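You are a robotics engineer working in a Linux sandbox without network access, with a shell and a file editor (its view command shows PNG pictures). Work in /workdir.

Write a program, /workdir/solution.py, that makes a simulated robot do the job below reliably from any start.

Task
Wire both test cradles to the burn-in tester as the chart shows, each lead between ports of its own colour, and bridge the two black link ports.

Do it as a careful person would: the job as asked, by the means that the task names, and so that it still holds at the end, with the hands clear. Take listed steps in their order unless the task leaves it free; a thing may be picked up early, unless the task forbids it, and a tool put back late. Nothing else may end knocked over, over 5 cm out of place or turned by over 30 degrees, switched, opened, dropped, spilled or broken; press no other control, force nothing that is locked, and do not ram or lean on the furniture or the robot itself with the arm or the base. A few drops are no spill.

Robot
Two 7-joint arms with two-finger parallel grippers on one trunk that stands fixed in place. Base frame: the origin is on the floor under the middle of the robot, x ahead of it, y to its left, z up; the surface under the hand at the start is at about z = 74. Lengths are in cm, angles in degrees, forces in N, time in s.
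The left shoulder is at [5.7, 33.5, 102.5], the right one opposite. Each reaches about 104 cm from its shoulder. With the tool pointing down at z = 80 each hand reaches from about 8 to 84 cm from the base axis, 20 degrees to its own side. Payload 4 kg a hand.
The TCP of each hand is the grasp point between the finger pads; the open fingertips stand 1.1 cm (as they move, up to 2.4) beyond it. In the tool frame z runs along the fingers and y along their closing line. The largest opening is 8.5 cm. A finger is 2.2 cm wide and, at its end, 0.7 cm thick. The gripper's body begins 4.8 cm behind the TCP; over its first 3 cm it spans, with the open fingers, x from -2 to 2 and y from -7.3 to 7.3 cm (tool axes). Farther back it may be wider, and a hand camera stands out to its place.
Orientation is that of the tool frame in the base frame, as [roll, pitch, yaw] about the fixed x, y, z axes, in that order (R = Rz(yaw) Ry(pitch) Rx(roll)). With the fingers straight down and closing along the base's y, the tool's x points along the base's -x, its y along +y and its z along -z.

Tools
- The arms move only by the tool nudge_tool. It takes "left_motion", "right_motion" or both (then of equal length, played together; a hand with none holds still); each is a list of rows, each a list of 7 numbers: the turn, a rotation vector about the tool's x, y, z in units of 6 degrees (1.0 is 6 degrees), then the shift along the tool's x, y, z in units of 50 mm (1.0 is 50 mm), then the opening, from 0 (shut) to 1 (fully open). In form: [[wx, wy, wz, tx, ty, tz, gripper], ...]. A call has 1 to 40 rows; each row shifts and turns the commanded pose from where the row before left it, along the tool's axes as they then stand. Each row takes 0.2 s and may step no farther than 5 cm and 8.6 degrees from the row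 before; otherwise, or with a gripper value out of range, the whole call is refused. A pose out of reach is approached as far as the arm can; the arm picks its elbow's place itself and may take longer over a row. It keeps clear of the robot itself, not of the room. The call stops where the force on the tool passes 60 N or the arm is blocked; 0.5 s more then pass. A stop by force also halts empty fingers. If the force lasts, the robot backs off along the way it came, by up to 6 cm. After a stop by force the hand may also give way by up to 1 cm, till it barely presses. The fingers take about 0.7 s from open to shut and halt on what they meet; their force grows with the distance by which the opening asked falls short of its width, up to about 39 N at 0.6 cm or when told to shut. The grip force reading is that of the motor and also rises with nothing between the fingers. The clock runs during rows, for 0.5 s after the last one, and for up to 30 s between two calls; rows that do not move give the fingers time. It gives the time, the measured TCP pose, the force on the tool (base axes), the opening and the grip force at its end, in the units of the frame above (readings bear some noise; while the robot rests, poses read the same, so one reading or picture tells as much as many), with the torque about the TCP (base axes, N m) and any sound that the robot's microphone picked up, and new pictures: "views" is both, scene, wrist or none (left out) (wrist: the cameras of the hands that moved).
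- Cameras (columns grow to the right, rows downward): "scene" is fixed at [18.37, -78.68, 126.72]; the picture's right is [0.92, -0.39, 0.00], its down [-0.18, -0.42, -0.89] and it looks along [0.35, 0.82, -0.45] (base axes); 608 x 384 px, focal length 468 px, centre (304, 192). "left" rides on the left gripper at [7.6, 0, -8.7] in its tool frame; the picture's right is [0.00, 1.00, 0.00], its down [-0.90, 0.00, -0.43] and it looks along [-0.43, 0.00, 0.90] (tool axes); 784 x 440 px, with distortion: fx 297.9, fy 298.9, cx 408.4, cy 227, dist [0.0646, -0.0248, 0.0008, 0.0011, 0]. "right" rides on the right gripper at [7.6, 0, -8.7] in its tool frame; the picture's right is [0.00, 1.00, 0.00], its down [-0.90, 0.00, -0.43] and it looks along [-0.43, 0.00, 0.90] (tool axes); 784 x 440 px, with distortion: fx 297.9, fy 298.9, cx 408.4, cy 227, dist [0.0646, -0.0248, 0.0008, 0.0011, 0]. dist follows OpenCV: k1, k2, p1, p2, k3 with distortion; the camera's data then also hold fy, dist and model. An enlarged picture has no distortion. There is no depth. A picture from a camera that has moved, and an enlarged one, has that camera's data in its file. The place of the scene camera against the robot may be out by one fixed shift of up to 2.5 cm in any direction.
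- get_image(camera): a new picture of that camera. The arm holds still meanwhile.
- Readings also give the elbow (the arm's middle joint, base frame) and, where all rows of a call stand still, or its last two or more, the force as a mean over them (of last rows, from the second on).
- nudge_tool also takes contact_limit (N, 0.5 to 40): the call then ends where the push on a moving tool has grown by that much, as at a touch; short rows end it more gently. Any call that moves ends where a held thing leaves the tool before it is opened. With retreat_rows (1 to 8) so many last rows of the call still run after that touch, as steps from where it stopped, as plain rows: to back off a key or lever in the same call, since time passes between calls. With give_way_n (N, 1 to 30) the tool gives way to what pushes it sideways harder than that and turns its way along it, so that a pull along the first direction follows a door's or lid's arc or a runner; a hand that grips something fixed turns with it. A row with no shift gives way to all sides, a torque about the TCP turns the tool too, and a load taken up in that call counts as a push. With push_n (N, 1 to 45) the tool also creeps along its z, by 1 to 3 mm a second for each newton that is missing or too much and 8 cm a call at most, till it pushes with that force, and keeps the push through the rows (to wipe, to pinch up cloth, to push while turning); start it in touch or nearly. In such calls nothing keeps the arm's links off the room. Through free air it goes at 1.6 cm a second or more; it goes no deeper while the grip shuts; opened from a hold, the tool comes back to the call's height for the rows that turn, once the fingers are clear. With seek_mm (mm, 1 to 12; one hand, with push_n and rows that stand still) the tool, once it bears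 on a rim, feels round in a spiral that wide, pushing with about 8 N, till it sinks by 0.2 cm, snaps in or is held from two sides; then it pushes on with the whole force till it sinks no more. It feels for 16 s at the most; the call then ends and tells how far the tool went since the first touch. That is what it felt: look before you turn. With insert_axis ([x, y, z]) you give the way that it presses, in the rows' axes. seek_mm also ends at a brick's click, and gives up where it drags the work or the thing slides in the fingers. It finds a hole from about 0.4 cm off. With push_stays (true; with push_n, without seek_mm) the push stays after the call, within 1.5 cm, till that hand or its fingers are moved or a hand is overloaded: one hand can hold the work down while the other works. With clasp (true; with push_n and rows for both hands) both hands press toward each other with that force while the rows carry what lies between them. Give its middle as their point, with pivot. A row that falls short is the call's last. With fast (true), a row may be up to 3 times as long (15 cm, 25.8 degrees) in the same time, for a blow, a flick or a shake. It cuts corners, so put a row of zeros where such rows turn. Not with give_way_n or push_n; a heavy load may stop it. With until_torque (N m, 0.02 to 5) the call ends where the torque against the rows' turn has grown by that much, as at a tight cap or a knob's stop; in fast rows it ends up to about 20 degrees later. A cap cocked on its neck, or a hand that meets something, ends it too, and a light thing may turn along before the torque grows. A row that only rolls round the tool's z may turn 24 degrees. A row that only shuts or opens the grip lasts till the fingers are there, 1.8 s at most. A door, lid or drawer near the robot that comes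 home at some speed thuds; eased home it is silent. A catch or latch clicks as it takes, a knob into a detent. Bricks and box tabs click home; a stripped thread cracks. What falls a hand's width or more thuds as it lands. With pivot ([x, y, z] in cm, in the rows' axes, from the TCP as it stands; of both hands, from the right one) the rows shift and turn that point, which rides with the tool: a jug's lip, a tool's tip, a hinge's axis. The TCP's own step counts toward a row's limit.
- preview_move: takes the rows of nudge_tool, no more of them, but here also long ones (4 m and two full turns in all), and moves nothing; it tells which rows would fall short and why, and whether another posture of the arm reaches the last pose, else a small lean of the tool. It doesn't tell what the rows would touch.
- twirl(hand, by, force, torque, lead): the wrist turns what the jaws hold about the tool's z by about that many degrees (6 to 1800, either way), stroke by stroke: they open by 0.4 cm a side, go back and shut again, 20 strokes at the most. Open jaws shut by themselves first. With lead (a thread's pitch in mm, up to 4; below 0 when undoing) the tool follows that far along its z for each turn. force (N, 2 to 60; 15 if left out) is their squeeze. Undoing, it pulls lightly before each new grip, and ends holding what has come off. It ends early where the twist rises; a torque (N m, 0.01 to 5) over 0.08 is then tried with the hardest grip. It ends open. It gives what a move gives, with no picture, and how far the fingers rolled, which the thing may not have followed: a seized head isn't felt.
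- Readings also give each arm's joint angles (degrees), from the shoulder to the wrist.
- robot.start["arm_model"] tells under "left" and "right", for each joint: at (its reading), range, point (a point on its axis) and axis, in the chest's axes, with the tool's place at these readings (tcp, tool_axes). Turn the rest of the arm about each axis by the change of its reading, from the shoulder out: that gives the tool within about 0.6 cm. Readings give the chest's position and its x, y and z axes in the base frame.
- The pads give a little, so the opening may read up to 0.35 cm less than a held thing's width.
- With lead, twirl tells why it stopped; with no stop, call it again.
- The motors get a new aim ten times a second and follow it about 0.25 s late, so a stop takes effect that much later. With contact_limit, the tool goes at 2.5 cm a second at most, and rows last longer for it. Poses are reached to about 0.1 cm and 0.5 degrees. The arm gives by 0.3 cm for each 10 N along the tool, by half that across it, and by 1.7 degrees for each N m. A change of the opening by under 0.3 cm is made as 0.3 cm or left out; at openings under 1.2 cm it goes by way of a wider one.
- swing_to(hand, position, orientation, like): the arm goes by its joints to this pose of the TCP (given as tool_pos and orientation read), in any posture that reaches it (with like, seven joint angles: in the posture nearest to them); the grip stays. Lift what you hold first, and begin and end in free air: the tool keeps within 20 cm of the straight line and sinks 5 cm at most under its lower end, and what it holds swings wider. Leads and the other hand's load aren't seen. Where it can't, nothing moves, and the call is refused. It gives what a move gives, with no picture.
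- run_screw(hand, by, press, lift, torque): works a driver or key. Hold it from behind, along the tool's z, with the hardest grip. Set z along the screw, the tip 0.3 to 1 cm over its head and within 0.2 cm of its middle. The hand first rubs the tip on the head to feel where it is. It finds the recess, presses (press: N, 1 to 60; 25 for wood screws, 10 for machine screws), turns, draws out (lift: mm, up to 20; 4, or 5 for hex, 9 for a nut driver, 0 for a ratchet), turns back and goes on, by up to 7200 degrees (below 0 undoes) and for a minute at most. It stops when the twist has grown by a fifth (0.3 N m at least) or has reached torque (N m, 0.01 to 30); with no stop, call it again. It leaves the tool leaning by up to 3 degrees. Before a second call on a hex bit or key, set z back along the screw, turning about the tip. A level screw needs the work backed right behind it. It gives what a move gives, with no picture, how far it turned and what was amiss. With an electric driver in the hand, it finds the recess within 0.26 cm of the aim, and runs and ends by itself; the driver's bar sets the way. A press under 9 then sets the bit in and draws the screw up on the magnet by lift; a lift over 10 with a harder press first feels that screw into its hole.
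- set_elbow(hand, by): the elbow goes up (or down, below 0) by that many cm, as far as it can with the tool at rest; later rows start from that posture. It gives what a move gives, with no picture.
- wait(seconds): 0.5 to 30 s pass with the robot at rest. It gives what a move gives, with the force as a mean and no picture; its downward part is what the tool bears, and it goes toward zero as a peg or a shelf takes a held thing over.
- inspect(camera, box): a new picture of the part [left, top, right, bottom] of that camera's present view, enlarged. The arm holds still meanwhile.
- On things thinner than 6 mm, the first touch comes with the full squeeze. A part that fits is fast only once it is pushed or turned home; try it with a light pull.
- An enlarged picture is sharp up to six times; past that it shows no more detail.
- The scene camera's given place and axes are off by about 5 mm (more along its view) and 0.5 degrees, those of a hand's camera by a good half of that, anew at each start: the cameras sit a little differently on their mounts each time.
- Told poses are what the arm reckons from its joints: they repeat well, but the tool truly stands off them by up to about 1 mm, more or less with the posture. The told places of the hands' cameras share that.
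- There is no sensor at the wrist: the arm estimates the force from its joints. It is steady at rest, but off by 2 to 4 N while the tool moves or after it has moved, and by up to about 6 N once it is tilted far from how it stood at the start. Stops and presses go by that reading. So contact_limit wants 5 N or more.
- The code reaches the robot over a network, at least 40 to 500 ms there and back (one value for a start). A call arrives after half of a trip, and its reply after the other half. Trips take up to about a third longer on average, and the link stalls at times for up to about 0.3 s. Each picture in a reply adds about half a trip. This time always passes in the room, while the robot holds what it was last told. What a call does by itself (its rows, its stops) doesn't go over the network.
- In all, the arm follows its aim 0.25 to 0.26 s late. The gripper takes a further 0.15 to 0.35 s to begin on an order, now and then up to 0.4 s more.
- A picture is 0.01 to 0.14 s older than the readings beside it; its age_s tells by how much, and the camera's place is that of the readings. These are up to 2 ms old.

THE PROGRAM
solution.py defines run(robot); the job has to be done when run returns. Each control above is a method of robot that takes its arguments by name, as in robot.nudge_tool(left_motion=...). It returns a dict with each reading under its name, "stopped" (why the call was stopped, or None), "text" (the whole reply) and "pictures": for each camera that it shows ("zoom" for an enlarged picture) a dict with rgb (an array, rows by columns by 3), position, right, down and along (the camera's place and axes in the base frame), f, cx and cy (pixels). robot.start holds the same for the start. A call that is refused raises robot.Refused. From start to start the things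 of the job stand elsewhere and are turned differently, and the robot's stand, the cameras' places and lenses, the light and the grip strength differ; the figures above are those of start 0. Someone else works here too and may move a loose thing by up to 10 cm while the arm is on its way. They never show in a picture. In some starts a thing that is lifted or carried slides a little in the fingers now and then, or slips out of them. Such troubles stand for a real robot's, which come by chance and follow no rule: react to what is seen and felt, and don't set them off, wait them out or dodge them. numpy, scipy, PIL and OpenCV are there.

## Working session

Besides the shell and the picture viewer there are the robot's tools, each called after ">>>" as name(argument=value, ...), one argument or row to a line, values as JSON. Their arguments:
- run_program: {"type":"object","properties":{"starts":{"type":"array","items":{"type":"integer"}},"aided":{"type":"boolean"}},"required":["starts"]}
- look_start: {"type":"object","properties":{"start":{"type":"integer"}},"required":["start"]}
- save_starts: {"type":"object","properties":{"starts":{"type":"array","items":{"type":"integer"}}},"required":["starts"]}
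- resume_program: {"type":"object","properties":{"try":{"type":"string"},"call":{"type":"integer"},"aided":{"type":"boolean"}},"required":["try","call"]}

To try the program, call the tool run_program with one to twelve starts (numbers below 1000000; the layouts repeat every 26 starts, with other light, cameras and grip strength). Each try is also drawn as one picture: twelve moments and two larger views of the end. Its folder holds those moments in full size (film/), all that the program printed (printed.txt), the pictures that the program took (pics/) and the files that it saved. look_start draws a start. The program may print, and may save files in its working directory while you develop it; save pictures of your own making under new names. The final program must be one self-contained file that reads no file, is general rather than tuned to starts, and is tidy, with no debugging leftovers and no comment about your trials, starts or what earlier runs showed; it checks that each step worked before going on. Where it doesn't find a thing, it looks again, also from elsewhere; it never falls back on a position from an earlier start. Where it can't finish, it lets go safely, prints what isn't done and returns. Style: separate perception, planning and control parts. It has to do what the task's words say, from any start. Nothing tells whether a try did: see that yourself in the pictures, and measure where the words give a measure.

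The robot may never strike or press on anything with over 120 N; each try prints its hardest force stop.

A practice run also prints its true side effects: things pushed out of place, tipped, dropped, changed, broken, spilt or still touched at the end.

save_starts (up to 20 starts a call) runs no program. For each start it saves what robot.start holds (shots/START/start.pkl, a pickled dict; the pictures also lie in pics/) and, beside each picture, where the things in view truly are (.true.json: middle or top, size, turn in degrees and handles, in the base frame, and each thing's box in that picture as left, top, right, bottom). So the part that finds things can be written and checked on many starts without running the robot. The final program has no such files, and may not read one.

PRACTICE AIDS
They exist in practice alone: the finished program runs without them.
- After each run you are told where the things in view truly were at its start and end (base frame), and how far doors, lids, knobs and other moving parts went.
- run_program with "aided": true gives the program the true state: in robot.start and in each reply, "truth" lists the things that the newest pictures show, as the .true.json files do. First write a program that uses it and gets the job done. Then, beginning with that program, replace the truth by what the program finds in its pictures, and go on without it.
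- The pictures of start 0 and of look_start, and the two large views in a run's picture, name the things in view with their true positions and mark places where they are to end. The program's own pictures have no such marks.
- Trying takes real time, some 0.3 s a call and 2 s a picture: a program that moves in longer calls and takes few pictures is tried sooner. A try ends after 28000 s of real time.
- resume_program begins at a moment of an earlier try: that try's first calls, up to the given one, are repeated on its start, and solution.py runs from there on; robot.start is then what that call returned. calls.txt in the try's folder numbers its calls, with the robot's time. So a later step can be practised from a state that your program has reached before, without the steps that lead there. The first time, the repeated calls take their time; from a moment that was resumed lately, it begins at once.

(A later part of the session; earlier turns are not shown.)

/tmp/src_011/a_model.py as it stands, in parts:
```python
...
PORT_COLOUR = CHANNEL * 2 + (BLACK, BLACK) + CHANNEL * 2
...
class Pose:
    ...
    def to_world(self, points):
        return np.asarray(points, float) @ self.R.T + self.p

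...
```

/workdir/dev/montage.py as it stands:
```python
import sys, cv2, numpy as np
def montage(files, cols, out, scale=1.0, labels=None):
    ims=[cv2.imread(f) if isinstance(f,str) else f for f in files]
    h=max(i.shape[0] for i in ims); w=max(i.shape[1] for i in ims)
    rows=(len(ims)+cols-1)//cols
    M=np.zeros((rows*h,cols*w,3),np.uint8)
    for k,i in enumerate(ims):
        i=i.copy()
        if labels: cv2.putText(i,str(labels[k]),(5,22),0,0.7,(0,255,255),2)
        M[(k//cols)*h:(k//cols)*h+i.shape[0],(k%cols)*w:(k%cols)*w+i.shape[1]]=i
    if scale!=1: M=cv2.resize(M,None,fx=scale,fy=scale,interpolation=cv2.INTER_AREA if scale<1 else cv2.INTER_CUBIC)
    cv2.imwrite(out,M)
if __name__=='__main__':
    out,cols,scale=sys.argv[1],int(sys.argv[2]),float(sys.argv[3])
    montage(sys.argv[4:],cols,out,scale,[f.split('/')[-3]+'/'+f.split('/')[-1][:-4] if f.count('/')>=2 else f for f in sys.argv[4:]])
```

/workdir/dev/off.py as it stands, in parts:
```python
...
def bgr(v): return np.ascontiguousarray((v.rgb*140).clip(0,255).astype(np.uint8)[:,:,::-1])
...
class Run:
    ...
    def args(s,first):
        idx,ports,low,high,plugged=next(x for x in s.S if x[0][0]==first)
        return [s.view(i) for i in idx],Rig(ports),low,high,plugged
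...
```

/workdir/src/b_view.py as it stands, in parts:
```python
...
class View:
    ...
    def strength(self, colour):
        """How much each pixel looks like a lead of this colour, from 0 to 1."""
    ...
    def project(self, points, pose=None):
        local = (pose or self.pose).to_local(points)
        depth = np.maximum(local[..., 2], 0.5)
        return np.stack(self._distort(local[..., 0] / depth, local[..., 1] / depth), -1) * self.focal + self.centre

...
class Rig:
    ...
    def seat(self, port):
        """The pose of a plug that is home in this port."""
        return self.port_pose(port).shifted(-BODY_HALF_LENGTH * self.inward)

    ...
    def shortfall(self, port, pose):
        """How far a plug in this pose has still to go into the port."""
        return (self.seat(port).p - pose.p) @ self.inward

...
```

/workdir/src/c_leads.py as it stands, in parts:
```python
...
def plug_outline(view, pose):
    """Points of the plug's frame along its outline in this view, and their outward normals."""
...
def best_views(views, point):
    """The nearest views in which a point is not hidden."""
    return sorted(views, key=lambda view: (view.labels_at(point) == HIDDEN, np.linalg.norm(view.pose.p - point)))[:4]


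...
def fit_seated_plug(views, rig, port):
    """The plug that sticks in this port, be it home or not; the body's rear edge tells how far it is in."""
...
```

>>> run_program(
  starts=[117,118,119,120,121,122,123,124,125,126,127,128],
)

```text
start 117: the program ran to its end; ended at 1611 s after 865 calls; force stops 0; side effects: none; picture: runs/013_start117/film.png
truly, at the start (base frame, cm): red test lead middle [50.9, 32.3, 74.3]; red test plug middle [62.8, 33.3, 74.6], turned -95.0 degrees; red test plug middle [61.7, 29.4, 74.6], turned -95.0 degrees; blue test lead middle [43.0, 16.5, 74.3]; blue test plug middle [54.5, 20.5, 74.6], turned -78.0 degrees; blue test plug middle [54.1, 14.8, 74.6], turned -87.0 degrees; green test lead middle [40.5, 37.5, 74.3]; green test plug middle [51.7, 41.5, 74.6], turned -80.0 degrees; green test plug middle [51.6, 37.4, 74.6], turned -80.0 degrees; yellow test lead middle [52.7, 19.9, 74.3]; yellow test plug middle [64.3, 22.7, 74.6], turned -87.0 degrees; yellow test plug middle [63.6, 18.7, 74.6], turned -85.0 degrees; red test lead middle [46.1, -14.5, 74.3]; red test plug middle [57.9, -13.6, 74.6], turned -95.0 degrees; red test plug middle [56.8, -17.5, 74.6], turned -95.0 degrees; blue test lead middle [52.4, 0.9, 74.3]
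truly, at the end (base frame, cm): red test lead middle [57.8, 30.4, 76.2]; red test plug middle [68.3, 38.5, 78.2], turned -90.0 degrees; red test plug middle [68.3, 23.0, 78.2], turned -90.0 degrees; blue test lead middle [58.0, 26.5, 76.6]; blue test plug middle [68.3, 35.5, 78.2], turned -90.0 degrees; blue test plug middle [68.3, 20.0, 78.2], turned -90.0 degrees; green test lead middle [57.7, 24.6, 76.6]; green test plug middle [68.3, 32.5, 78.2], turned -90.0 degrees; green test plug middle [68.3, 17.0, 78.2], turned -90.0 degrees; yellow test lead middle [58.0, 23.0, 76.4]; yellow test plug middle [68.4, 29.5, 78.2], turned -90.0 degrees; yellow test plug middle [68.3, 14.0, 78.2], turned -90.0 degrees; red test lead middle [57.9, -5.7, 76.4]; red test plug middle [68.3, 3.0, 78.2], turned -89.0 degrees; red test plug middle [68.3, -12.5, 78.2], turned -90.0 degrees; blue test lead middle [57.8, -7.4, 76.3]
All nine leads are plugged in.

start 118: the program ran to its end; ended at 2297 s after 1223 calls; force stops 0; side effects: none; picture: runs/013_start118/film.png
truly, at the start (base frame, cm): red test lead middle [46.4, 32.7, 74.3]; red test plug middle [58.1, 34.5, 74.6], turned -91.0 degrees; red test plug middle [57.2, 30.5, 74.6], turned -91.0 degrees; blue test lead middle [45.7, 13.9, 74.4]; blue test plug middle [57.0, 17.9, 74.7], turned -79.0 degrees; blue test plug middle [56.8, 13.7, 74.7], turned -81.0 degrees; green test lead middle [49.6, 41.2, 74.3]; green test plug middle [61.4, 42.6, 74.6], turned -93.0 degrees; green test plug middle [60.4, 38.6, 74.6], turned -93.0 degrees; yellow test lead middle [53.0, 27.1, 74.3]; yellow test plug middle [64.7, 30.1, 74.6], turned -91.0 degrees; yellow test plug middle [63.8, 26.1,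 74.6], turned -91.0 degrees; red test lead middle [43.5, -12.5, 74.3]; red test plug middle [55.4, -12.5, 74.6], turned -99.0 degrees; red test plug middle [54.0, -16.3, 74.6], turned -99.0 degrees; blue test lead middle [44.5, 3.9, 74.3]
truly, at the end (base frame, cm): red test lead middle [57.8, 31.1, 76.3]; red test plug middle [68.3, 38.5, 78.2], turned -91.0 degrees; red test plug middle [68.3, 23.0, 78.2], turned -90.0 degrees; blue test lead middle [60.0, -6.4, 77.7]; blue test plug middle [68.3, -15.5, 78.2], turned -90.0 degrees; blue test plug middle [68.3, 0.0, 78.2], turned -90.0 degrees; green test lead middle [57.8, 24.6, 76.3]; green test plug middle [68.3, 32.5, 78.2], turned -90.0 degrees; green test plug middle [68.3, 17.0, 78.2], turned -90.0 degrees; yellow test lead middle [57.9, 21.0, 76.2]; yellow test plug middle [68.4, 29.5, 78.2], turned -90.0 degrees; yellow test plug middle [68.3, 14.0, 78.2], turned -90.0 degrees; red test lead middle [58.7, -6.9, 75.8]; red test plug middle [68.3, 3.0, 78.2], turned -90.0 degrees; red test plug middle [68.3, -12.5, 78.2], turned -90.0 degrees; blue test lead middle [58.4, 27.7, 77.2]
All nine leads are plugged in.

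start 119: the program ran to its end; ended at 3030 s after 1694 calls; force stops 0; side effects: none; picture: runs/013_start119/film.png
truly, at the start (base frame, cm): red test lead middle [47.3, 27.6, 74.3]; red test plug middle [59.0, 28.9, 74.6], turned -91.0 degrees; red test plug middle [58.1, 24.9, 74.6], turned -95.0 degrees; blue test lead middle [48.9, 13.3, 74.3]; blue test plug middle [60.7, 12.6, 74.6], turned -103.0 degrees; blue test plug middle [59.1, 8.9, 74.6], turned -103.0 degrees; green test lead middle [45.9, 39.3, 74.3]; green test plug middle [57.6, 37.1, 74.6], turned -110.0 degrees; green test plug middle [55.5, 33.6, 74.6], turned -110.0 degrees; yellow test lead middle [41.8, 21.7, 74.3]; yellow test plug middle [53.2, 21.0, 74.6], turned -106.0 degrees; yellow test plug middle [52.4, 17.0, 74.6], turned -106.0 degrees; red test lead middle [50.6, -21.8, 74.3]; red test plug middle [61.9, -18.1, 74.6], turned -81.0 degrees; red test plug middle [61.7, -22.2, 74.6], turned -81.0 degrees; blue test lead middle [50.4, -5.6, 74.3]
truly, at the end (base frame, cm): red test lead middle [58.9, 23.7, 76.3]; red test plug middle [68.3, 33.5, 78.2], turned -90.0 degrees; red test plug middle [68.3, 18.0, 78.2], turned -90.0 degrees; blue test lead middle [58.0, 22.0, 76.2]; blue test plug middle [68.3, 30.5, 78.2], turned -90.0 degrees; blue test plug middle [68.3, 15.0, 78.2], turned -90.0 degrees; green test lead middle [57.7, 19.5, 76.5]; green test plug middle [68.3, 27.5, 78.2], turned -90.0 degrees; green test plug middle [68.3, 12.0, 78.2], turned -90.0 degrees; yellow test lead middle [58.7, 16.9, 76.2]; yellow test plug middle [68.4, 24.5, 78.2], turned -90.0 degrees; yellow test plug middle [68.3, 9.0, 78.2], turned -90.0 degrees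; red test lead middle [57.8, -10.2, 76.5]; red test plug middle [68.3, -2.0, 78.2], turned -90.0 degrees; red test plug middle [68.3, -17.5, 78.2], turned -90.0 degrees; blue test lead middle [58.1, -12.3, 76.4]
All nine leads are plugged in.

start 120: the program ran to its end; ended at 4529 s after 3016 calls; force stops 0; side effects: none; picture: runs/013_start120/film.png
truly, at the start (base frame, cm): red test lead middle [42.9, 21.0, 74.3]; red test plug middle [54.4, 23.9, 74.6], turned -85.0 degrees; red test plug middle [54.0, 19.9, 74.6], turned -85.0 degrees; blue test lead middle [39.0, 6.8, 74.3]; blue test plug middle [50.8, 8.3, 74.6], turned -92.0 degrees; blue test plug middle [49.9, 4.4, 74.6], turned -92.0 degrees; green test lead middle [48.6, 29.3, 74.3]; green test plug middle [60.0, 32.4, 74.6], turned -85.0 degrees; green test plug middle [59.6, 28.3, 74.6], turned -85.0 degrees; yellow test lead middle [43.7, 15.2, 74.3]; yellow test plug middle [55.5, 16.7, 74.6], turned -92.0 degrees; yellow test plug middle [54.5, 12.7, 74.6], turned -92.0 degrees; red test lead middle [47.5, -25.0, 74.3]; red test plug middle [59.2, -22.5, 74.6], turned -88.0 degrees; red test plug middle [58.5, -26.6, 74.6], turned -88.0 degrees; blue test lead middle [43.7, -11.2, 74.3]
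truly, at the end (base frame, cm): red test lead middle [52.8, 21.2, 76.3]; red test plug middle [63.3, 28.5, 78.2], turned -90.0 degrees; red test plug middle [63.3, 13.0, 78.2], turned -90.0 degrees; blue test lead middle [53.1, 16.1, 76.5]; blue test plug middle [63.3, 25.5, 78.2], turned -89.0 degrees; blue test plug middle [63.3, 10.0, 78.2], turned -91.0 degrees; green test lead middle [52.7, 14.5, 76.7]; green test plug middle [63.3, 22.5, 78.2], turned -90.0 degrees; green test plug middle [63.3, 7.0, 78.2], turned -90.0 degrees; yellow test lead middle [53.0, 13.1, 76.3]; yellow test plug middle [63.3, 19.5, 78.2], turned -90.0 degrees; yellow test plug middle [63.3, 4.0, 78.2], turned -90.0 degrees; red test lead middle [52.8, -15.2, 76.4]; red test plug middle [63.3, -7.0, 78.2], turned -90.0 degrees; red test plug middle [63.3, -22.5, 78.2], turned -90.0 degrees; blue test lead middle [53.0, -18.6, 76.3]
Not wired: red from tester to cradle B; blue from tester to cradle B; green from tester to cradle B

start 121: the program ran to its end; ended at 1429 s after 774 calls; force stops 0; side effects: none; picture: runs/013_start121/film.png
truly, at the start (base frame, cm): red test lead middle [40.6, 20.2, 74.3]; red test plug middle [52.0, 23.6, 74.6], turned -83.0 degrees; red test plug middle [51.7, 19.5, 74.6], turned -83.0 degrees; blue test lead middle [44.5, 5.6, 74.3]; blue test plug middle [56.2, 7.9, 74.6], turned -88.0 degrees; blue test plug middle [55.5, 3.9, 74.6], turned -88.0 degrees; green test lead middle [41.1, 28.5, 74.3]; green test plug middle [52.2, 32.7, 74.6], turned -79.0 degrees; green test plug middle [52.2, 28.6, 74.6], turned -79.0 degrees; yellow test lead middle [41.2, 12.1, 74.3]; yellow test plug middle [52.6, 15.4,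 74.6], turned -83.0 degrees; yellow test plug middle [52.3, 11.4, 74.6], turned -83.0 degrees; red test lead middle [36.4, -24.5, 74.3]; red test plug middle [48.2, -23.2, 74.6], turned -93.0 degrees; red test plug middle [47.2, -27.2, 74.6], turned -93.0 degrees; blue test lead middle [42.1, -8.1, 74.3]
truly, at the end (base frame, cm): red test lead middle [52.8, 20.5, 76.3]; red test plug middle [63.4, 28.5, 78.2], turned -90.0 degrees; red test plug middle [63.3, 13.0, 78.2], turned -90.0 degrees; blue test lead middle [52.7, 17.6, 76.4]; blue test plug middle [63.4, 25.5, 78.2], turned -90.0 degrees; blue test plug middle [63.3, 10.0, 78.2], turned -90.0 degrees; green test lead middle [52.7, 14.5, 76.6]; green test plug middle [63.4, 22.5, 78.2], turned -90.0 degrees; green test plug middle [63.3, 7.0, 78.2], turned -90.0 degrees; yellow test lead middle [52.8, 11.6, 76.3]; yellow test plug middle [63.3, 19.5, 78.2], turned -90.0 degrees; yellow test plug middle [63.3, 4.0, 78.2], turned -90.0 degrees; red test lead middle [52.7, -14.9, 76.6]; red test plug middle [63.3, -7.0, 78.2], turned -90.0 degrees; red test plug middle [63.3, -22.5, 78.2], turned -90.0 degrees; blue test lead middle [52.8, -17.5, 76.4]
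All nine leads are plugged in.

start 122: the program ran to its end; ended at 1408 s after 773 calls; force stops 0; side effects: none; picture: runs/013_start122/film.png
truly, at the start (base frame, cm): red test lead middle [37.1, 21.7, 74.3]; red test plug middle [48.8, 24.0, 74.6], turned -88.0 degrees; red test plug middle [48.1, 20.0, 74.6], turned -88.0 degrees; blue test lead middle [38.5, 5.4, 74.3]; blue test plug middle [50.0, 8.5, 74.6], turned -84.0 degrees; blue test plug middle [49.6, 4.4, 74.6], turned -84.0 degrees; green test lead middle [43.0, 30.6, 74.3]; green test plug middle [54.8, 32.5, 74.6], turned -90.0 degrees; green test plug middle [53.9, 28.5, 74.6], turned -90.0 degrees; yellow test lead middle [47.0, 16.5, 74.3]; yellow test plug middle [58.2, 20.9, 74.6], turned -82.0 degrees; yellow test plug middle [58.0, 16.8, 74.6], turned -82.0 degrees; red test lead middle [36.8, -22.3, 74.3]; red test plug middle [48.8, -23.0, 74.6], turned -102.0 degrees; red test plug middle [46.9, -26.8, 74.7], turned -105.0 degrees; blue test lead middle [41.4, -8.3, 74.3]
truly, at the end (base frame, cm): red test lead middle [52.8, 20.9, 76.2]; red test plug middle [63.3, 28.5, 78.2], turned -90.0 degrees; red test plug middle [63.3, 13.0, 78.2], turned -90.0 degrees; blue test lead middle [53.1, 16.0, 76.5]; blue test plug middle [63.3, 25.5, 78.2], turned -90.0 degrees; blue test plug middle [63.3, 10.0, 78.2], turned -90.0 degrees; green test lead middle [52.8, 14.3, 76.6]; green test plug middle [63.3, 22.5, 78.2], turned -90.0 degrees; green test plug middle [63.3, 7.0, 78.2], turned -90.0 degrees; yellow test lead middle [53.0, 12.9, 76.2]; yellow test plug middle [63.3, 19.5, 78.2], turned -90.0 degrees; yellow test plug middle [63.3, 4.0, 78.2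], turned -91.0 degrees; red test lead middle [52.8, -15.3, 76.5]; red test plug middle [63.3, -7.0, 78.2], turned -90.0 degrees; red test plug middle [63.3, -22.5, 78.2], turned -90.0 degrees; blue test lead middle [52.9, -16.7, 76.4]
All nine leads are plugged in.

start 123: the program ran to its end; ended at 1213 s after 672 calls; force stops 0; side effects: none; picture: runs/013_start123/film.png
truly, at the start (base frame, cm): red test lead middle [47.5, 26.3, 74.3]; red test plug middle [59.2, 28.3, 74.6], turned -90.0 degrees; red test plug middle [58.4, 24.3, 74.6], turned -90.0 degrees; blue test lead middle [45.9, 11.0, 74.3]; blue test plug middle [57.6, 12.9, 74.6], turned -90.0 degrees; blue test plug middle [56.8, 8.9, 74.6], turned -90.0 degrees; green test lead middle [42.5, 40.0, 74.3]; green test plug middle [54.0, 36.8, 74.6], turned -115.0 degrees; green test plug middle [51.5, 33.5, 74.6], turned -115.0 degrees; yellow test lead middle [47.4, 19.4, 74.3]; yellow test plug middle [59.2, 20.7, 74.6], turned -93.0 degrees; yellow test plug middle [58.1, 16.8, 74.6], turned -93.0 degrees; red test lead middle [47.9, -23.3, 74.4]; red test plug middle [60.0, -18.2, 74.6], turned -73.0 degrees; red test plug middle [57.4, -22.9, 74.7], turned -67.0 degrees; blue test lead middle [47.3, -2.7, 74.3]
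truly, at the end (base frame, cm): red test lead middle [57.8, 25.5, 76.3]; red test plug middle [68.3, 33.5, 78.2], turned -90.0 degrees; red test plug middle [68.3, 18.0, 78.2], turned -90.0 degrees; blue test lead middle [57.7, 22.6, 76.4]; blue test plug middle [68.3, 30.5, 78.2], turned -90.0 degrees; blue test plug middle [68.3, 15.0, 78.2], turned -90.0 degrees; green test lead middle [57.7, 19.5, 76.5]; green test plug middle [68.3, 27.5, 78.2], turned -90.0 degrees; green test plug middle [68.3, 12.0, 78.2], turned -90.0 degrees; yellow test lead middle [57.8, 16.6, 76.2]; yellow test plug middle [68.3, 24.5, 78.2], turned -90.0 degrees; yellow test plug middle [68.3, 9.0, 78.2], turned -90.0 degrees; red test lead middle [57.9, -10.5, 76.3]; red test plug middle [68.3, -2.0, 78.2], turned -89.0 degrees; red test plug middle [68.3, -17.5, 78.2], turned -90.0 degrees; blue test lead middle [57.8, -12.1, 76.5]
All nine leads are plugged in.

start 124: the program ran to its end; ended at 1381 s after 785 calls; force stops 0; side effects: none; picture: runs/013_start124/film.png
truly, at the start (base frame, cm): red test lead middle [46.8, 32.1, 74.3]; red test plug middle [58.5, 33.7, 74.6], turned -92.0 degrees; red test plug middle [57.7, 29.7, 74.6], turned -92.0 degrees; blue test lead middle [46.0, 16.4, 74.4]; blue test plug middle [57.4, 16.7, 74.6], turned -96.0 degrees; blue test plug middle [57.1, 13.5, 74.6], turned -94.0 degrees; green test lead middle [38.7, 37.1, 74.2]; green test plug middle [49.9, 41.1, 74.6], turned -75.0 degrees; green test plug middle [49.4, 38.1, 74.6], turned -76.0 degrees; yellow test lead middle [47.6, 21.7, 74.3]; yellow test plug middle [59.1, 26.2, 74.6], turned -81.0 degrees; yellow test plug middle [58.6, 18.0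, 74.6], turned -96.0 degrees; red test lead middle [44.2, -16.8, 74.3]; red test plug middle [55.5, -13.3, 74.6], turned -82.0 degrees; red test plug middle [55.3, -17.4, 74.6], turned -82.0 degrees; blue test lead middle [45.8, 1.0, 74.3]
truly, at the end (base frame, cm): red test lead middle [58.4, 28.2, 76.6]; red test plug middle [68.3, 38.5, 78.2], turned -90.0 degrees; red test plug middle [68.3, 23.0, 78.2], turned -90.0 degrees; blue test lead middle [57.8, 27.2, 76.4]; blue test plug middle [68.3, 35.5, 78.2], turned -90.0 degrees; blue test plug middle [68.3, 20.0, 78.2], turned -90.0 degrees; green test lead middle [57.7, 24.4, 76.8]; green test plug middle [68.3, 32.5, 78.2], turned -90.0 degrees; green test plug middle [68.3, 17.0, 78.2], turned -90.0 degrees; yellow test lead middle [59.1, 21.8, 76.9]; yellow test plug middle [68.3, 29.5, 78.2], turned 90.0 degrees; yellow test plug middle [68.3, 14.0, 78.2], turned 89.0 degrees; red test lead middle [57.9, -5.8, 76.4]; red test plug middle [68.3, 3.0, 78.2], turned -90.0 degrees; red test plug middle [68.3, -12.5, 78.2], turned -90.0 degrees; blue test lead middle [57.8, -7.2, 76.5]
All nine leads are plugged in.

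start 125: the program ran to its end; ended at 1435 s after 835 calls; force stops 0; side effects: none; picture: runs/013_start125/film.png
truly, at the start (base frame, cm): red test lead middle [48.1, 25.7, 74.3]; red test plug middle [59.6, 28.7, 74.6], turned -85.0 degrees; red test plug middle [59.2, 24.6, 74.6], turned -85.0 degrees; blue test lead middle [38.7, 11.0, 74.3]; blue test plug middle [50.3, 13.7, 74.6], turned -86.0 degrees; blue test plug middle [49.8, 9.6, 74.6], turned -86.0 degrees; green test lead middle [45.0, 36.2, 74.3]; green test plug middle [56.7, 37.9, 74.6], turned -91.0 degrees; green test plug middle [55.8, 33.9, 74.6], turned -91.0 degrees; yellow test lead middle [49.9, 16.5, 74.3]; yellow test plug middle [58.7, 12.7, 74.6], turned -96.0 degrees; yellow test plug middle [57.5, 8.7, 74.6], turned -96.0 degrees; red test lead middle [43.9, -18.4, 74.3]; red test plug middle [55.8, -17.5, 74.6], turned -95.0 degrees; red test plug middle [54.6, -21.4, 74.6], turned -95.0 degrees; blue test lead middle [44.1, -3.7, 74.3]
truly, at the end (base frame, cm): red test lead middle [53.2, 24.1, 76.6]; red test plug middle [63.4, 33.5, 78.2], turned -90.0 degrees; red test plug middle [63.3, 18.0, 78.2], turned -90.0 degrees; blue test lead middle [52.9, 21.8, 76.3]; blue test plug middle [63.2, 30.5, 78.2], turned -90.0 degrees; blue test plug middle [63.3, 15.0, 78.2], turned -90.0 degrees; green test lead middle [52.8, 20.5, 76.5]; green test plug middle [63.3, 27.5, 78.2], turned -90.0 degrees; green test plug middle [63.3, 12.0, 78.2], turned -90.0 degrees; yellow test lead middle [53.9, 19.2, 76.6]; yellow test plug middle [63.3, 24.5, 78.2], turned -90.0 degrees; yellow test plug middle [63.3, 9.0, 78.2], turned -90.0 degrees; red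 test lead middle [53.1, -11.2, 76.4]; red test plug middle [63.3, -2.0, 78.2], turned -89.0 degrees; red test plug middle [63.3, -17.5, 78.2], turned -90.0 degrees; blue test lead middle [52.8, -12.3, 76.3]
All nine leads are plugged in.

start 126: the program ran to its end; ended at 1849 s after 1018 calls; force stops 3, the hardest at 69 N; side effects: none; picture: runs/013_start126/film.png
truly, at the start (base frame, cm): red test lead middle [48.1, 22.2, 74.3]; red test plug middle [59.9, 23.2, 74.6], turned -95.0 degrees; red test plug middle [58.8, 19.3, 74.6], turned -95.0 degrees; blue test lead middle [40.4, 6.9, 74.3]; blue test plug middle [52.1, 8.9, 74.6], turned -89.0 degrees; blue test plug middle [51.4, 4.9, 74.6], turned -89.0 degrees; green test lead middle [47.6, 30.7, 74.3]; green test plug middle [59.3, 32.8, 74.6], turned -89.0 degrees; green test plug middle [58.5, 28.8, 74.6], turned -89.0 degrees; yellow test lead middle [42.2, 13.9, 74.3]; yellow test plug middle [53.9, 16.0, 74.6], turned -89.0 degrees; yellow test plug middle [53.1, 12.0, 74.6], turned -89.0 degrees; red test lead middle [42.7, -28.3, 74.3]; red test plug middle [53.2, -22.8, 74.6], turned -73.0 degrees; red test plug middle [53.8, -26.8, 74.7], turned -73.0 degrees; blue test lead middle [44.4, -9.2, 74.3]
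truly, at the end (base frame, cm): red test lead middle [53.5, 18.6, 76.7]; red test plug middle [63.3, 28.5, 78.2], turned -89.0 degrees; red test plug middle [63.3, 13.0, 78.2], turned -90.0 degrees; blue test lead middle [53.0, 16.5, 76.5]; blue test plug middle [63.3, 25.5, 78.2], turned -90.0 degrees; blue test plug middle [63.3, 10.0, 78.2], turned -90.0 degrees; green test lead middle [52.7, 15.1, 76.5]; green test plug middle [63.3, 22.5, 78.2], turned -90.0 degrees; green test plug middle [63.3, 7.0, 78.2], turned -90.0 degrees; yellow test lead middle [53.0, 13.1, 76.2]; yellow test plug middle [63.3, 19.5, 78.2], turned -90.0 degrees; yellow test plug middle [63.3, 4.0, 78.2], turned -90.0 degrees; red test lead middle [53.5, -16.3, 76.9]; red test plug middle [63.3, -7.0, 78.2], turned -90.0 degrees; red test plug middle [63.3, -22.5, 78.2], turned -90.0 degrees; blue test lead middle [53.3, -15.8, 76.5]
All nine leads are plugged in.

start 127: the program ran to its end; ended at 2232 s after 1272 calls; force stops 0; side effects: none; picture: runs/013_start127/film.png
truly, at the start (base frame, cm): red test lead middle [38.9, 25.8, 74.2]; red test plug middle [50.4, 28.8, 74.6], turned -85.0 degrees; red test plug middle [50.0, 24.8, 74.6], turned -85.0 degrees; blue test lead middle [48.0, 19.0, 74.3]; blue test plug middle [59.8, 18.2, 74.6], turned -103.0 degrees; blue test plug middle [58.1, 14.5, 74.6], turned -103.0 degrees; green test lead middle [44.3, 39.4, 74.3]; green test plug middle [56.0, 41.3, 74.6], turned -89.0 degrees; green test plug middle [55.2, 37.3, 74.6], turned -95.0 degrees; yellow test lead middle [52.4, 33.7, 74.3]; yellow test plug middle [64.3, 33.0, 74.6], turned -103.0 degrees; yellow test plug middle [62.6, 29.3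, 74.6], turned -103.0 degrees; red test lead middle [49.5, -13.3, 74.3]; red test plug middle [61.3, -12.5, 74.6], turned -93.0 degrees; red test plug middle [60.3, -16.0, 74.6], turned -97.0 degrees; blue test lead middle [48.0, 0.8, 74.3]
truly, at the end (base frame, cm): red test lead middle [57.8, 30.5, 76.4]; red test plug middle [68.3, 38.5, 78.2], turned -90.0 degrees; red test plug middle [68.3, 23.0, 78.2], turned -90.0 degrees; blue test lead middle [57.8, 26.7, 76.4]; blue test plug middle [68.2, 35.5, 78.2], turned -90.0 degrees; blue test plug middle [68.3, 20.0, 78.2], turned -90.0 degrees; green test lead middle [57.7, 24.6, 76.5]; green test plug middle [68.3, 32.5, 78.2], turned -90.0 degrees; green test plug middle [68.3, 17.0, 78.2], turned -90.0 degrees; yellow test lead middle [58.4, 23.2, 76.3]; yellow test plug middle [68.3, 29.5, 78.2], turned -90.0 degrees; yellow test plug middle [68.3, 14.0, 78.2], turned -90.0 degrees; red test lead middle [58.1, -6.2, 76.4]; red test plug middle [68.3, 3.0, 78.2], turned -89.0 degrees; red test plug middle [68.3, -12.5, 78.2], turned -90.0 degrees; blue test lead middle [57.8, -7.2, 76.6]
All nine leads are plugged in.

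start 128: the program ran to its end; ended at 3245 s after 1651 calls; force stops 0; side effects: none; picture: runs/013_start128/film.png
truly, at the start (base frame, cm): red test lead middle [41.3, 34.3, 74.3]; red test plug middle [53.2, 33.4, 74.6], turned -104.0 degrees; red test plug middle [51.4, 29.7, 74.6], turned -104.0 degrees; blue test lead middle [47.7, 17.5, 74.5]; blue test plug middle [59.8, 17.7, 74.7], turned -101.0 degrees; blue test plug middle [57.5, 11.9, 74.7], turned -107.0 degrees; green test lead middle [53.4, 38.7, 74.3]; green test plug middle [64.6, 42.7, 74.6], turned -80.0 degrees; green test plug middle [64.5, 38.6, 74.6], turned -80.0 degrees; yellow test lead middle [50.5, 19.3, 74.3]; yellow test plug middle [59.3, 27.4, 74.6], turned -58.0 degrees; yellow test plug middle [60.8, 23.6, 74.6], turned -57.0 degrees; red test lead middle [45.1, -13.0, 74.4]; red test plug middle [56.3, -13.8, 74.6], turned -104.0 degrees; red test plug middle [56.1, -16.6, 74.6], turned -102.0 degrees; blue test lead middle [46.7, -0.4, 74.3]
truly, at the end (base frame, cm): red test lead middle [57.7, 30.9, 76.6]; red test plug middle [68.3, 38.5, 78.2], turned -90.0 degrees; red test plug middle [68.3, 23.0, 78.2], turned -91.0 degrees; blue test lead middle [59.0, 27.1, 77.1]; blue test plug middle [68.3, 35.5, 78.2], turned 90.0 degrees; blue test plug middle [68.3, 20.0, 78.2], turned 90.0 degrees; green test lead middle [58.1, 26.3, 76.5]; green test plug middle [68.3, 32.5, 78.2], turned -90.0 degrees; green test plug middle [68.3, 17.0, 78.2], turned -90.0 degrees; yellow test lead middle [57.8, 21.6, 76.2]; yellow test plug middle [68.3, 29.5, 78.2], turned -90.0 degrees; yellow test plug middle [68.3, 14.0, 78.2], turned -90.0 degrees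; red test lead middle [57.8, -5.5, 76.3]; red test plug middle [68.3, 3.0, 78.2], turned -90.0 degrees; red test plug middle [68.3, -12.5, 78.2], turned -90.0 degrees; blue test lead middle [57.9, -7.2, 76.5]
All nine leads are plugged in.
```

```bash
cd /workdir/dev; python sum.py 013 | grep "=="; python sum.py 013_start120 | cut -c1-230 | head -60
```

```text
== 013_start117 L13 31 steps 13 slides t 1611.2 wall 58461 60518 All nine leads are plugged in.
== 013_start118 L14 49 steps 31 slides t 2297.1 wall 58472 61419 All nine leads are plugged in.
== 013_start119 L15 69 steps 21 slides t 3030.4 wall 58460 62060 All nine leads are plugged in.
== 013_start120 L16 107 steps 10 slides t 4529.4 wall 58471 63555 Not wired: red from tester to cradle B; blue from tester to cradle B; green from tester to cradle B
== 013_start121 L17 25 steps 4 slides t 1428.6 wall 58474 60459 All nine leads are plugged in.
== 013_start122 L18 26 steps 7 slides t 1407.4 wall 58495 60300 All nine leads are plugged in.
== 013_start123 L19 21 steps 3 slides t 1212.6 wall 58496 60143 All nine leads are plugged in.
== 013_start124 L20 26 steps 8 slides t 1381.2 wall 58495 60389 All nine leads are plugged in.
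== 013_start125 L21 29 steps 11 slides t 1434.6 wall 58493 60383 All nine leads are plugged in.
== 013_start126 L22 37 steps 17 slides t 1848.6 wall 58475 60923 All nine leads are plugged in.
== 013_start127 L23 49 steps 28 slides t 2231.7 wall 58464 61212 All nine leads are plugged in.
== 013_start128 L24 69 steps 30 slides t 3245.2 wall 58464 62122 All nine leads are plugged in.
== 013_start120 L16 107 steps 10 slides t 4529.4 wall 58471 63555 Not wired: red from tester to cradle B; blue from tester to cradle B; green from tester to cradle B
  135 gre(55,31|46)>2 g1.4 e[-0.8,0.8] OUT (9, np.float64(0.3))
  165 gre(57,-34|-7)>(53,-33) g0.0 OUT (9, np.float64(0.26))
  177 blu(55,-8|7)>11 g1.4 e[1.1,-0.4] FAILED the fingers did not shut on the plug alone
  184 yel(54,-15|2)>13 g0.0 SEEK-0.72 OUT (9, np.float64(0.28))
  194 yel(56,-22|-31)>17 g1.0 SEEK-1.1
  204 blu(54,-12|7)>15 g0.0 SEEK-0.95 FAILED the plug would not come out again OUT (9, np.float64(0.32))
  213 blu(55,-7|55)>11 g1.0 e[-0.1,-1.1] OUT (11, np.float64(1.14))
  223 blu(62,-10|0)>11 g0.0 home229(0.35,0.1)F NOTE pull 0.04 10.8 home230(0.27,0.08)F OUT (11, np.float64(1.26))
  231 blu(62,-26|0)>15 g0.0 home237(0.25,0.94)F NOTE regrip
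  239 bla(63,-3|0)>9 g0.0 home245(0.12,0.24)F NOTE pull 0.04 8.0 home246(0.1,0.22)F OUT (9, np.float64(0.34))
  247 blu(63,-10|0)>11 g0.0 home253(0.13,0.24)F NOTE pull 0.04 11.2 home254(0.11,0.24)F OUT (9, np.float64(0.34)) (11, np.float64(1.2))
  255 gre(55,-33|-10)>12 g0.0 OUT (9, np.float64(0.36))
  265 gre(56,-36|-50)>16 g0.0 OUT (9, np.float64(0.3))
  275 red(55,-25|-9)>10 g2.1 e[0.4,2.9] OUT (10, np.float64(1.2))
  285 red(62,-7|0)>10 g0.0 home291(0.39,0.06)F NOTE pull 0.02 9.2 home292(0.23,0.04)F OUT (9, np.float64(0.36)) (10, np.float64(1.3))
  293 red(61,-31|-52)>(56,-28) g1.9 TOW OUT (9, np.float64(0.32))
  299 red(58,-27|-46)>14 g3.9 e[-1.3,5.3] rq1.0(0.46,-0.15) OUT (9, np.float64(0.32))
  309 red(62,-7|0)>10 g0.0 home315(0.34,0.08)F NOTE pull 0.07 12.2 home316(0.32,0.04)F OUT (9, np.float64(0.36)) (10, np.float64(1.1))
  317 red(62,-7|0)>10 g0.0 home323(0.36,0.04)F NOTE pull 0.04 7.6 home324(0.22,0.06)F OUT (9, np.float64(0.42)) (10, np.float64(1.16)) (12, np.float64(1.3))
  325 gre(62,-13|0)>12 g0.0 home331(0.31,0.02)F NOTE pull 0.08 11.9 home332(0.29,0.02)F
  333 bla(63,-3|0)>9 g0.0 home339(0.14,0.02)F NOTE pull 0.05 10.0 home340(0.12,0.04)F OUT (9, np.float64(0.34)) (12, np.float64(1.32))
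  341 gre(62,-13|0)>12 g0.0 home347(0.32,0.06)F NOTE pull 0.05 9.7 home348(0.25,0.02)F OUT (9, np.float64(0.36)) (12, np.float64(1.34))
  349 blu(62,-10|0)>11 g0.0 home355(0.3,0.06)F NOTE pull 0.06 9.0 home356(0.25,0.1)F OUT (9, np.float64(0.34)) (11, np.float64(1.28))
  357 gre(63,-13|0)>12 g0.0 home363(0.04,0.14)F NOTE pull 0.05 11.4 home364(0.01,0.14)F OUT (9, np.float64(0.4)) (12, np.float64(1.32))
  365 bla(63,-3|0)>9 g0.0 home371(0.25,-0.02)F NOTE pull 0.04 5.3 home372(0.05,0.06)F
  373 gre(62,-13|0)>12 g0.0 home379(0.29,0.06)F NOTE pull 0.07 8.7 home380(0.24,0.06)F OUT (9, np.float64(0.32))
  381 red(62,-7|0)>10 g0.0 home387(0.23,0.04)F NOTE pull 0.06 9.5 home388(0.22,0.02)F OUT (9, np.float64(0.42)) (10, np.float64(1.24)) (12, np.float64(1.3))
  389 blu(62,-10|0)>11 g0.0 home395(0.21,0.08)F NOTE pull 0.05 10.9 home396(0.17,0.06)F OUT (8, np.float64(1.3)) (11, np.float64(1.04))
  397 bla(62,-0|0)>8 g0.0 home403(0.37,0.02)F NOTE pull 0.07 8.7 home404(0.29,-0.02)F
  405 bla(63,-3|0)>9 g0.0 home411(0.02,0.2)F NOTE pull 0.03 10.4 home412(0.02,0.22)F OUT (9, np.float64(0.28))
  419 gre(62,-13|0)>12 g0.0 home425(0.33,0.18)F NOTE regrip home426(-0.37,0.24)F NOTE pull 0.09 10.4 home427(-0.33,0.24)F OUT (9, np.float64(0.36))
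  428 red(62,-7|0)>10 g0.0 home434(0.3,0.04)F NOTE pull 0.03 9.0 home435(0.26,0.0)F OUT (9, np.float64(0.36)) (10, np.float64(1.22)) (12, np.float64(1.3))
  436 blu(63,-10|0)>11 g0.0 home442(0.06,0.18)F NOTE pull 0.07 10.4 home443(0.03,0.26)F OUT (9, np.float64(0.34)) (11, np.float64(1.18))
  444 red(62,-7|0)>10 g0.0 home450(0.37,0.06)F NOTE pull 0.03 6.9 home451(0.29,0.08)F OUT (9, np.float64(0.3)) (10, np.float64(1.18))
  452 gre(63,-13|0)>12 g0.0 home458(0.07,0.12)F NOTE pull 0.05 11.3 home459(0.04,0.12)F OUT (9, np.float64(0.32)) (12, np.float64(1.3))
  460 gre(62,-13|0)>12 g0.0 home466(0.34,0.1)F NOTE pull 0.06 9.2 home467(0.28,0.04)F OUT (9, np.float64(0.3))
  468 blu(62,-10|0)>11 g0.0 home474(0.28,0.08)F NOTE pull 0.06 8.8 home475(0.23,0.1)F OUT (9, np.float64(0.3)) (11, np.float64(1.3)) (12, np.float64(1.32))
  476 blu(62,-10|0)>11 g0.0 home482(0.38,0.06)F NOTE pull 0.07 8.1 home483(0.32,0.04)F OUT (11, np.float64(1.12))
  484 red(62,-7|0)>10 g0.0 home490(0.25,0.06)F NOTE pull 0.08 9.9 home491(0.26,0.04)F OUT (9, np.float64(0.26)) (10, np.float64(1.2))
  492 gre(62,-13|0)>12 g0.0 home498(0.38,0.08)F NOTE regrip home499(-0.33,0.24)F NOTE pull 0.03 8.6 home500(-0.34,0.08)F OUT (9, np.float64(0.3)) (12, np.float64(1.28))
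  501 red(62,-7|0)>10 g0.0 home507(0.29,0.06)F NOTE pull 0.01 7.4 home508(0.22,0.02)F OUT (9, np.float64(0.42)) (10, np.float64(1.22)) (14, np.float64(1.38))
  509 red(62,-23|0)>14 g0.0 home515(0.41,0.08)F NOTE regrip home516(-0.34,0.32)F NOTE pull 0.05 11.7 home517(-0.34,0.34)F OUT (14, np.float64(1.28))
  518 red(62,-23|0)>14 g0.0 home524(0.35,0.08)F NOTE pull 0.1 9.5 home525(0.26,0.08)F OUT (14, np.float64(1.36))
  526 red(62,-23|0)>14 g0.0 home532(0.32,0.1)F NOTE pull 0.1 8.6 home533(0.25,0.06)F OUT (14, np.float64(1.3))
  534 red(62,-23|0)>14 g0.0 home540(0.35,0.14)F NOTE regrip home541(-0.32,0.28)F NOTE pull 0.06 8.9 home542(-0.31,0.3)F OUT (14, np.float64(1.3))
  543 bla(63,-3|0)>9 g0.0 home549(0.17,0.24)F NOTE pull 0.04 9.0 home550(0.1,0.04)F OUT (9, np.float64(0.38))
  551 gre(63,-13|0)>12 g0.0 home557(0.06,0.18)F NOTE pull 0.07 13.6 home558(0.07,0.1)F OUT (9, np.float64(0.36))
  559 red(63,-23|0)>14 g0.0 home565(0.01,0.14)F NOTE pull 0.05 13.5 home566(-0.0,0.14)F OUT (9, np.float64(0.3))
  567 blu(63,-10|0)>11 g0.0 home573(0.1,0.12)F NOTE pull 0.02 8.7 home574(0.08,0.12)F OUT (9, np.float64(0.3)) (11, np.float64(1.3))
  575 blu(62,-10|0)>11 g0.0 home581(0.36,0.28)F NOTE regrip home582(-0.33,0.3)F NOTE pull 0.08 9.5 home583(-0.32,0.22)F OUT (9, np.float64(0.28)) (11, np.float64(0.94))
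  584 red(62,-7|0)>10 g0.0 home590(0.3,0.04)F NOTE pull 0.06 9.2 home591(0.25,0.04)F OUT (9, np.float64(0.36)) (10, np.float64(1.24)) (12, np.float64(1.28)) (14, np.float64(1.34))
  592 red(62,-23|0)>14 g0.0 home598(0.38,0.08)F NOTE regrip home599(-0.19,0.3)F NOTE pull 0.08 10.9 home600(-0.18,0.24)F OUT (9, np.float64(0.32)) (14, np.float64(1.34))
  601 gre(63,-13|0)>12 g0.0 home607(0.09,0.08)F NOTE pull 0.04 11.3 home608(0.06,0.16)F OUT (9, np.float64(0.28)) (12, np.float64(1.28))
  609 red(63,-23|0)>14 g0.0 home615(-0.04,0.16)F NOTE pull 0.05 11.9 home616(-0.04,0.14)F OUT (9, np.float64(0.28))
  617 gre(62,-13|0)>12 g0.0 home623(0.27,0.08)F NOTE pull 0.08 10.3 home624(0.24,0.02)F OUT (9, np.float64(0.34)) (12, np.float64(1.28))
  625 red(63,-7|0)>10 g0.0 home631(0.1,0.26)F NOTE pull 0.04 9.8 home632(0.07,0.28)F OUT (8, np.float64(0.26)) (9, np.float64(0.32)) (10, np.float64(1.26))
  633 blu(63,-10|0)>11 g0.0 home639(0.05,0.14)F NOTE pull 0.05 11.8 home640(0.04,0.28)F OUT (9, np.float64(0.34)) (11, np.float64(1.38))
  641 blu(62,-10|0)>11 g0.0 home647(0.43,0.08)F NOTE regrip home648(-0.36,0.24)F NOTE pull 0.09 9.0 home649(-0.34,0.32)F OUT (9, np.float64(0.38)) (11, np.float64(1.26)) (14, np.float64(1.32))
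  650 red(62,-23|0)>14 g0.0 home656(0.36,0.08)F NOTE pull 0.05 8.8 home657(0.24,0.08)F OUT (9, np.float64(0.28))
```

```bash
cd /workdir/dev; grep CAL ../runs/013_start120/log.txt; cat > t17.py <<'E'
from off import *
# t17.py run:first:port ... : seated plug crops with the model outline
ims=[];lab=[]
for a in sys.argv[1:]:
    n,i,port=a.split(':'); port=int(port); R=Run(n); views,rig,low,high,_=R.args(int(i)); seat=rig.seat(port); vs=best_views(views,seat.p)
    print(a,[round(rig.shortfall(port,fit_seated_plug([v],rig,port).pose),2) for v in vs],round(rig.shortfall(port,fit_seated_plug(vs,rig,port).pose),2),[round(v.brightness,2) for v in vs])
    for v in vs:
        c=v.project(seat.to_world([-1,0,0])); im=cv2.resize(cv2.getRectSubPix(bgr(v),(110,110),tuple(map(float,c-0.5))),None,fx=2,fy=2,interpolation=cv2.INTER_CUBIC)
        st=cv2.resize(cv2.getRectSubPix(v.strength(PORT_COLOUR[port]),(110,110),tuple(map(float,c-0.5))),None,fx=2,fy=2); st=np.dstack([(st*255).astype(np.uint8)]*3)
        pts,_=plug_outline(v,seat)
        for q in (v.project(seat.to_world(pts))-c)*2+110: cv2.circle(st,tuple(q.astype(int)),1,(0,0,255),-1)
        ims+=[im,st]; lab+=[v.index,'']
montage(ims,8,'/workdir/view/m1.png',1,lab)
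E
python t17.py 013_start120:317:10 013_start120:317:12 013_start120:317:9
```

```text
CAL [0.24, 0.08, -0.12, -0.03, -0.32, 0.13] [64.59, -1.44, 74.0] [4, 4, 6, 7, 5, 5, 4, 5, 4, 4, 3, 2, 1, 1, 1, 0, 0, 0]
CAL [-0.11, 0.01, 0.47, -0.07, 0.24, -0.51] [64.5, -1.61, 74.0] [0, 0, 0, 0, 1, 0, 0, 3, 4, 4, 4, 4, 5, 5, 6, 6, 4, 4]
013_start120:317:10 [np.float64(0.1), np.float64(1.38), np.float64(0.22), np.float64(1.06)] 1.1 [1.1, 1.1, 1.1, 1.1]
013_start120:317:12 [np.float64(0.06), np.float64(1.32), np.float64(0.8), np.float64(1.36)] 0.08 [1.1, 1.1, 1.1, 1.1]
013_start120:317:9 [np.float64(0.38), np.float64(0.3), np.float64(-0.3), np.float64(0.52)] 0.36 [1.1, 1.1, 1.1, 1.1]
```

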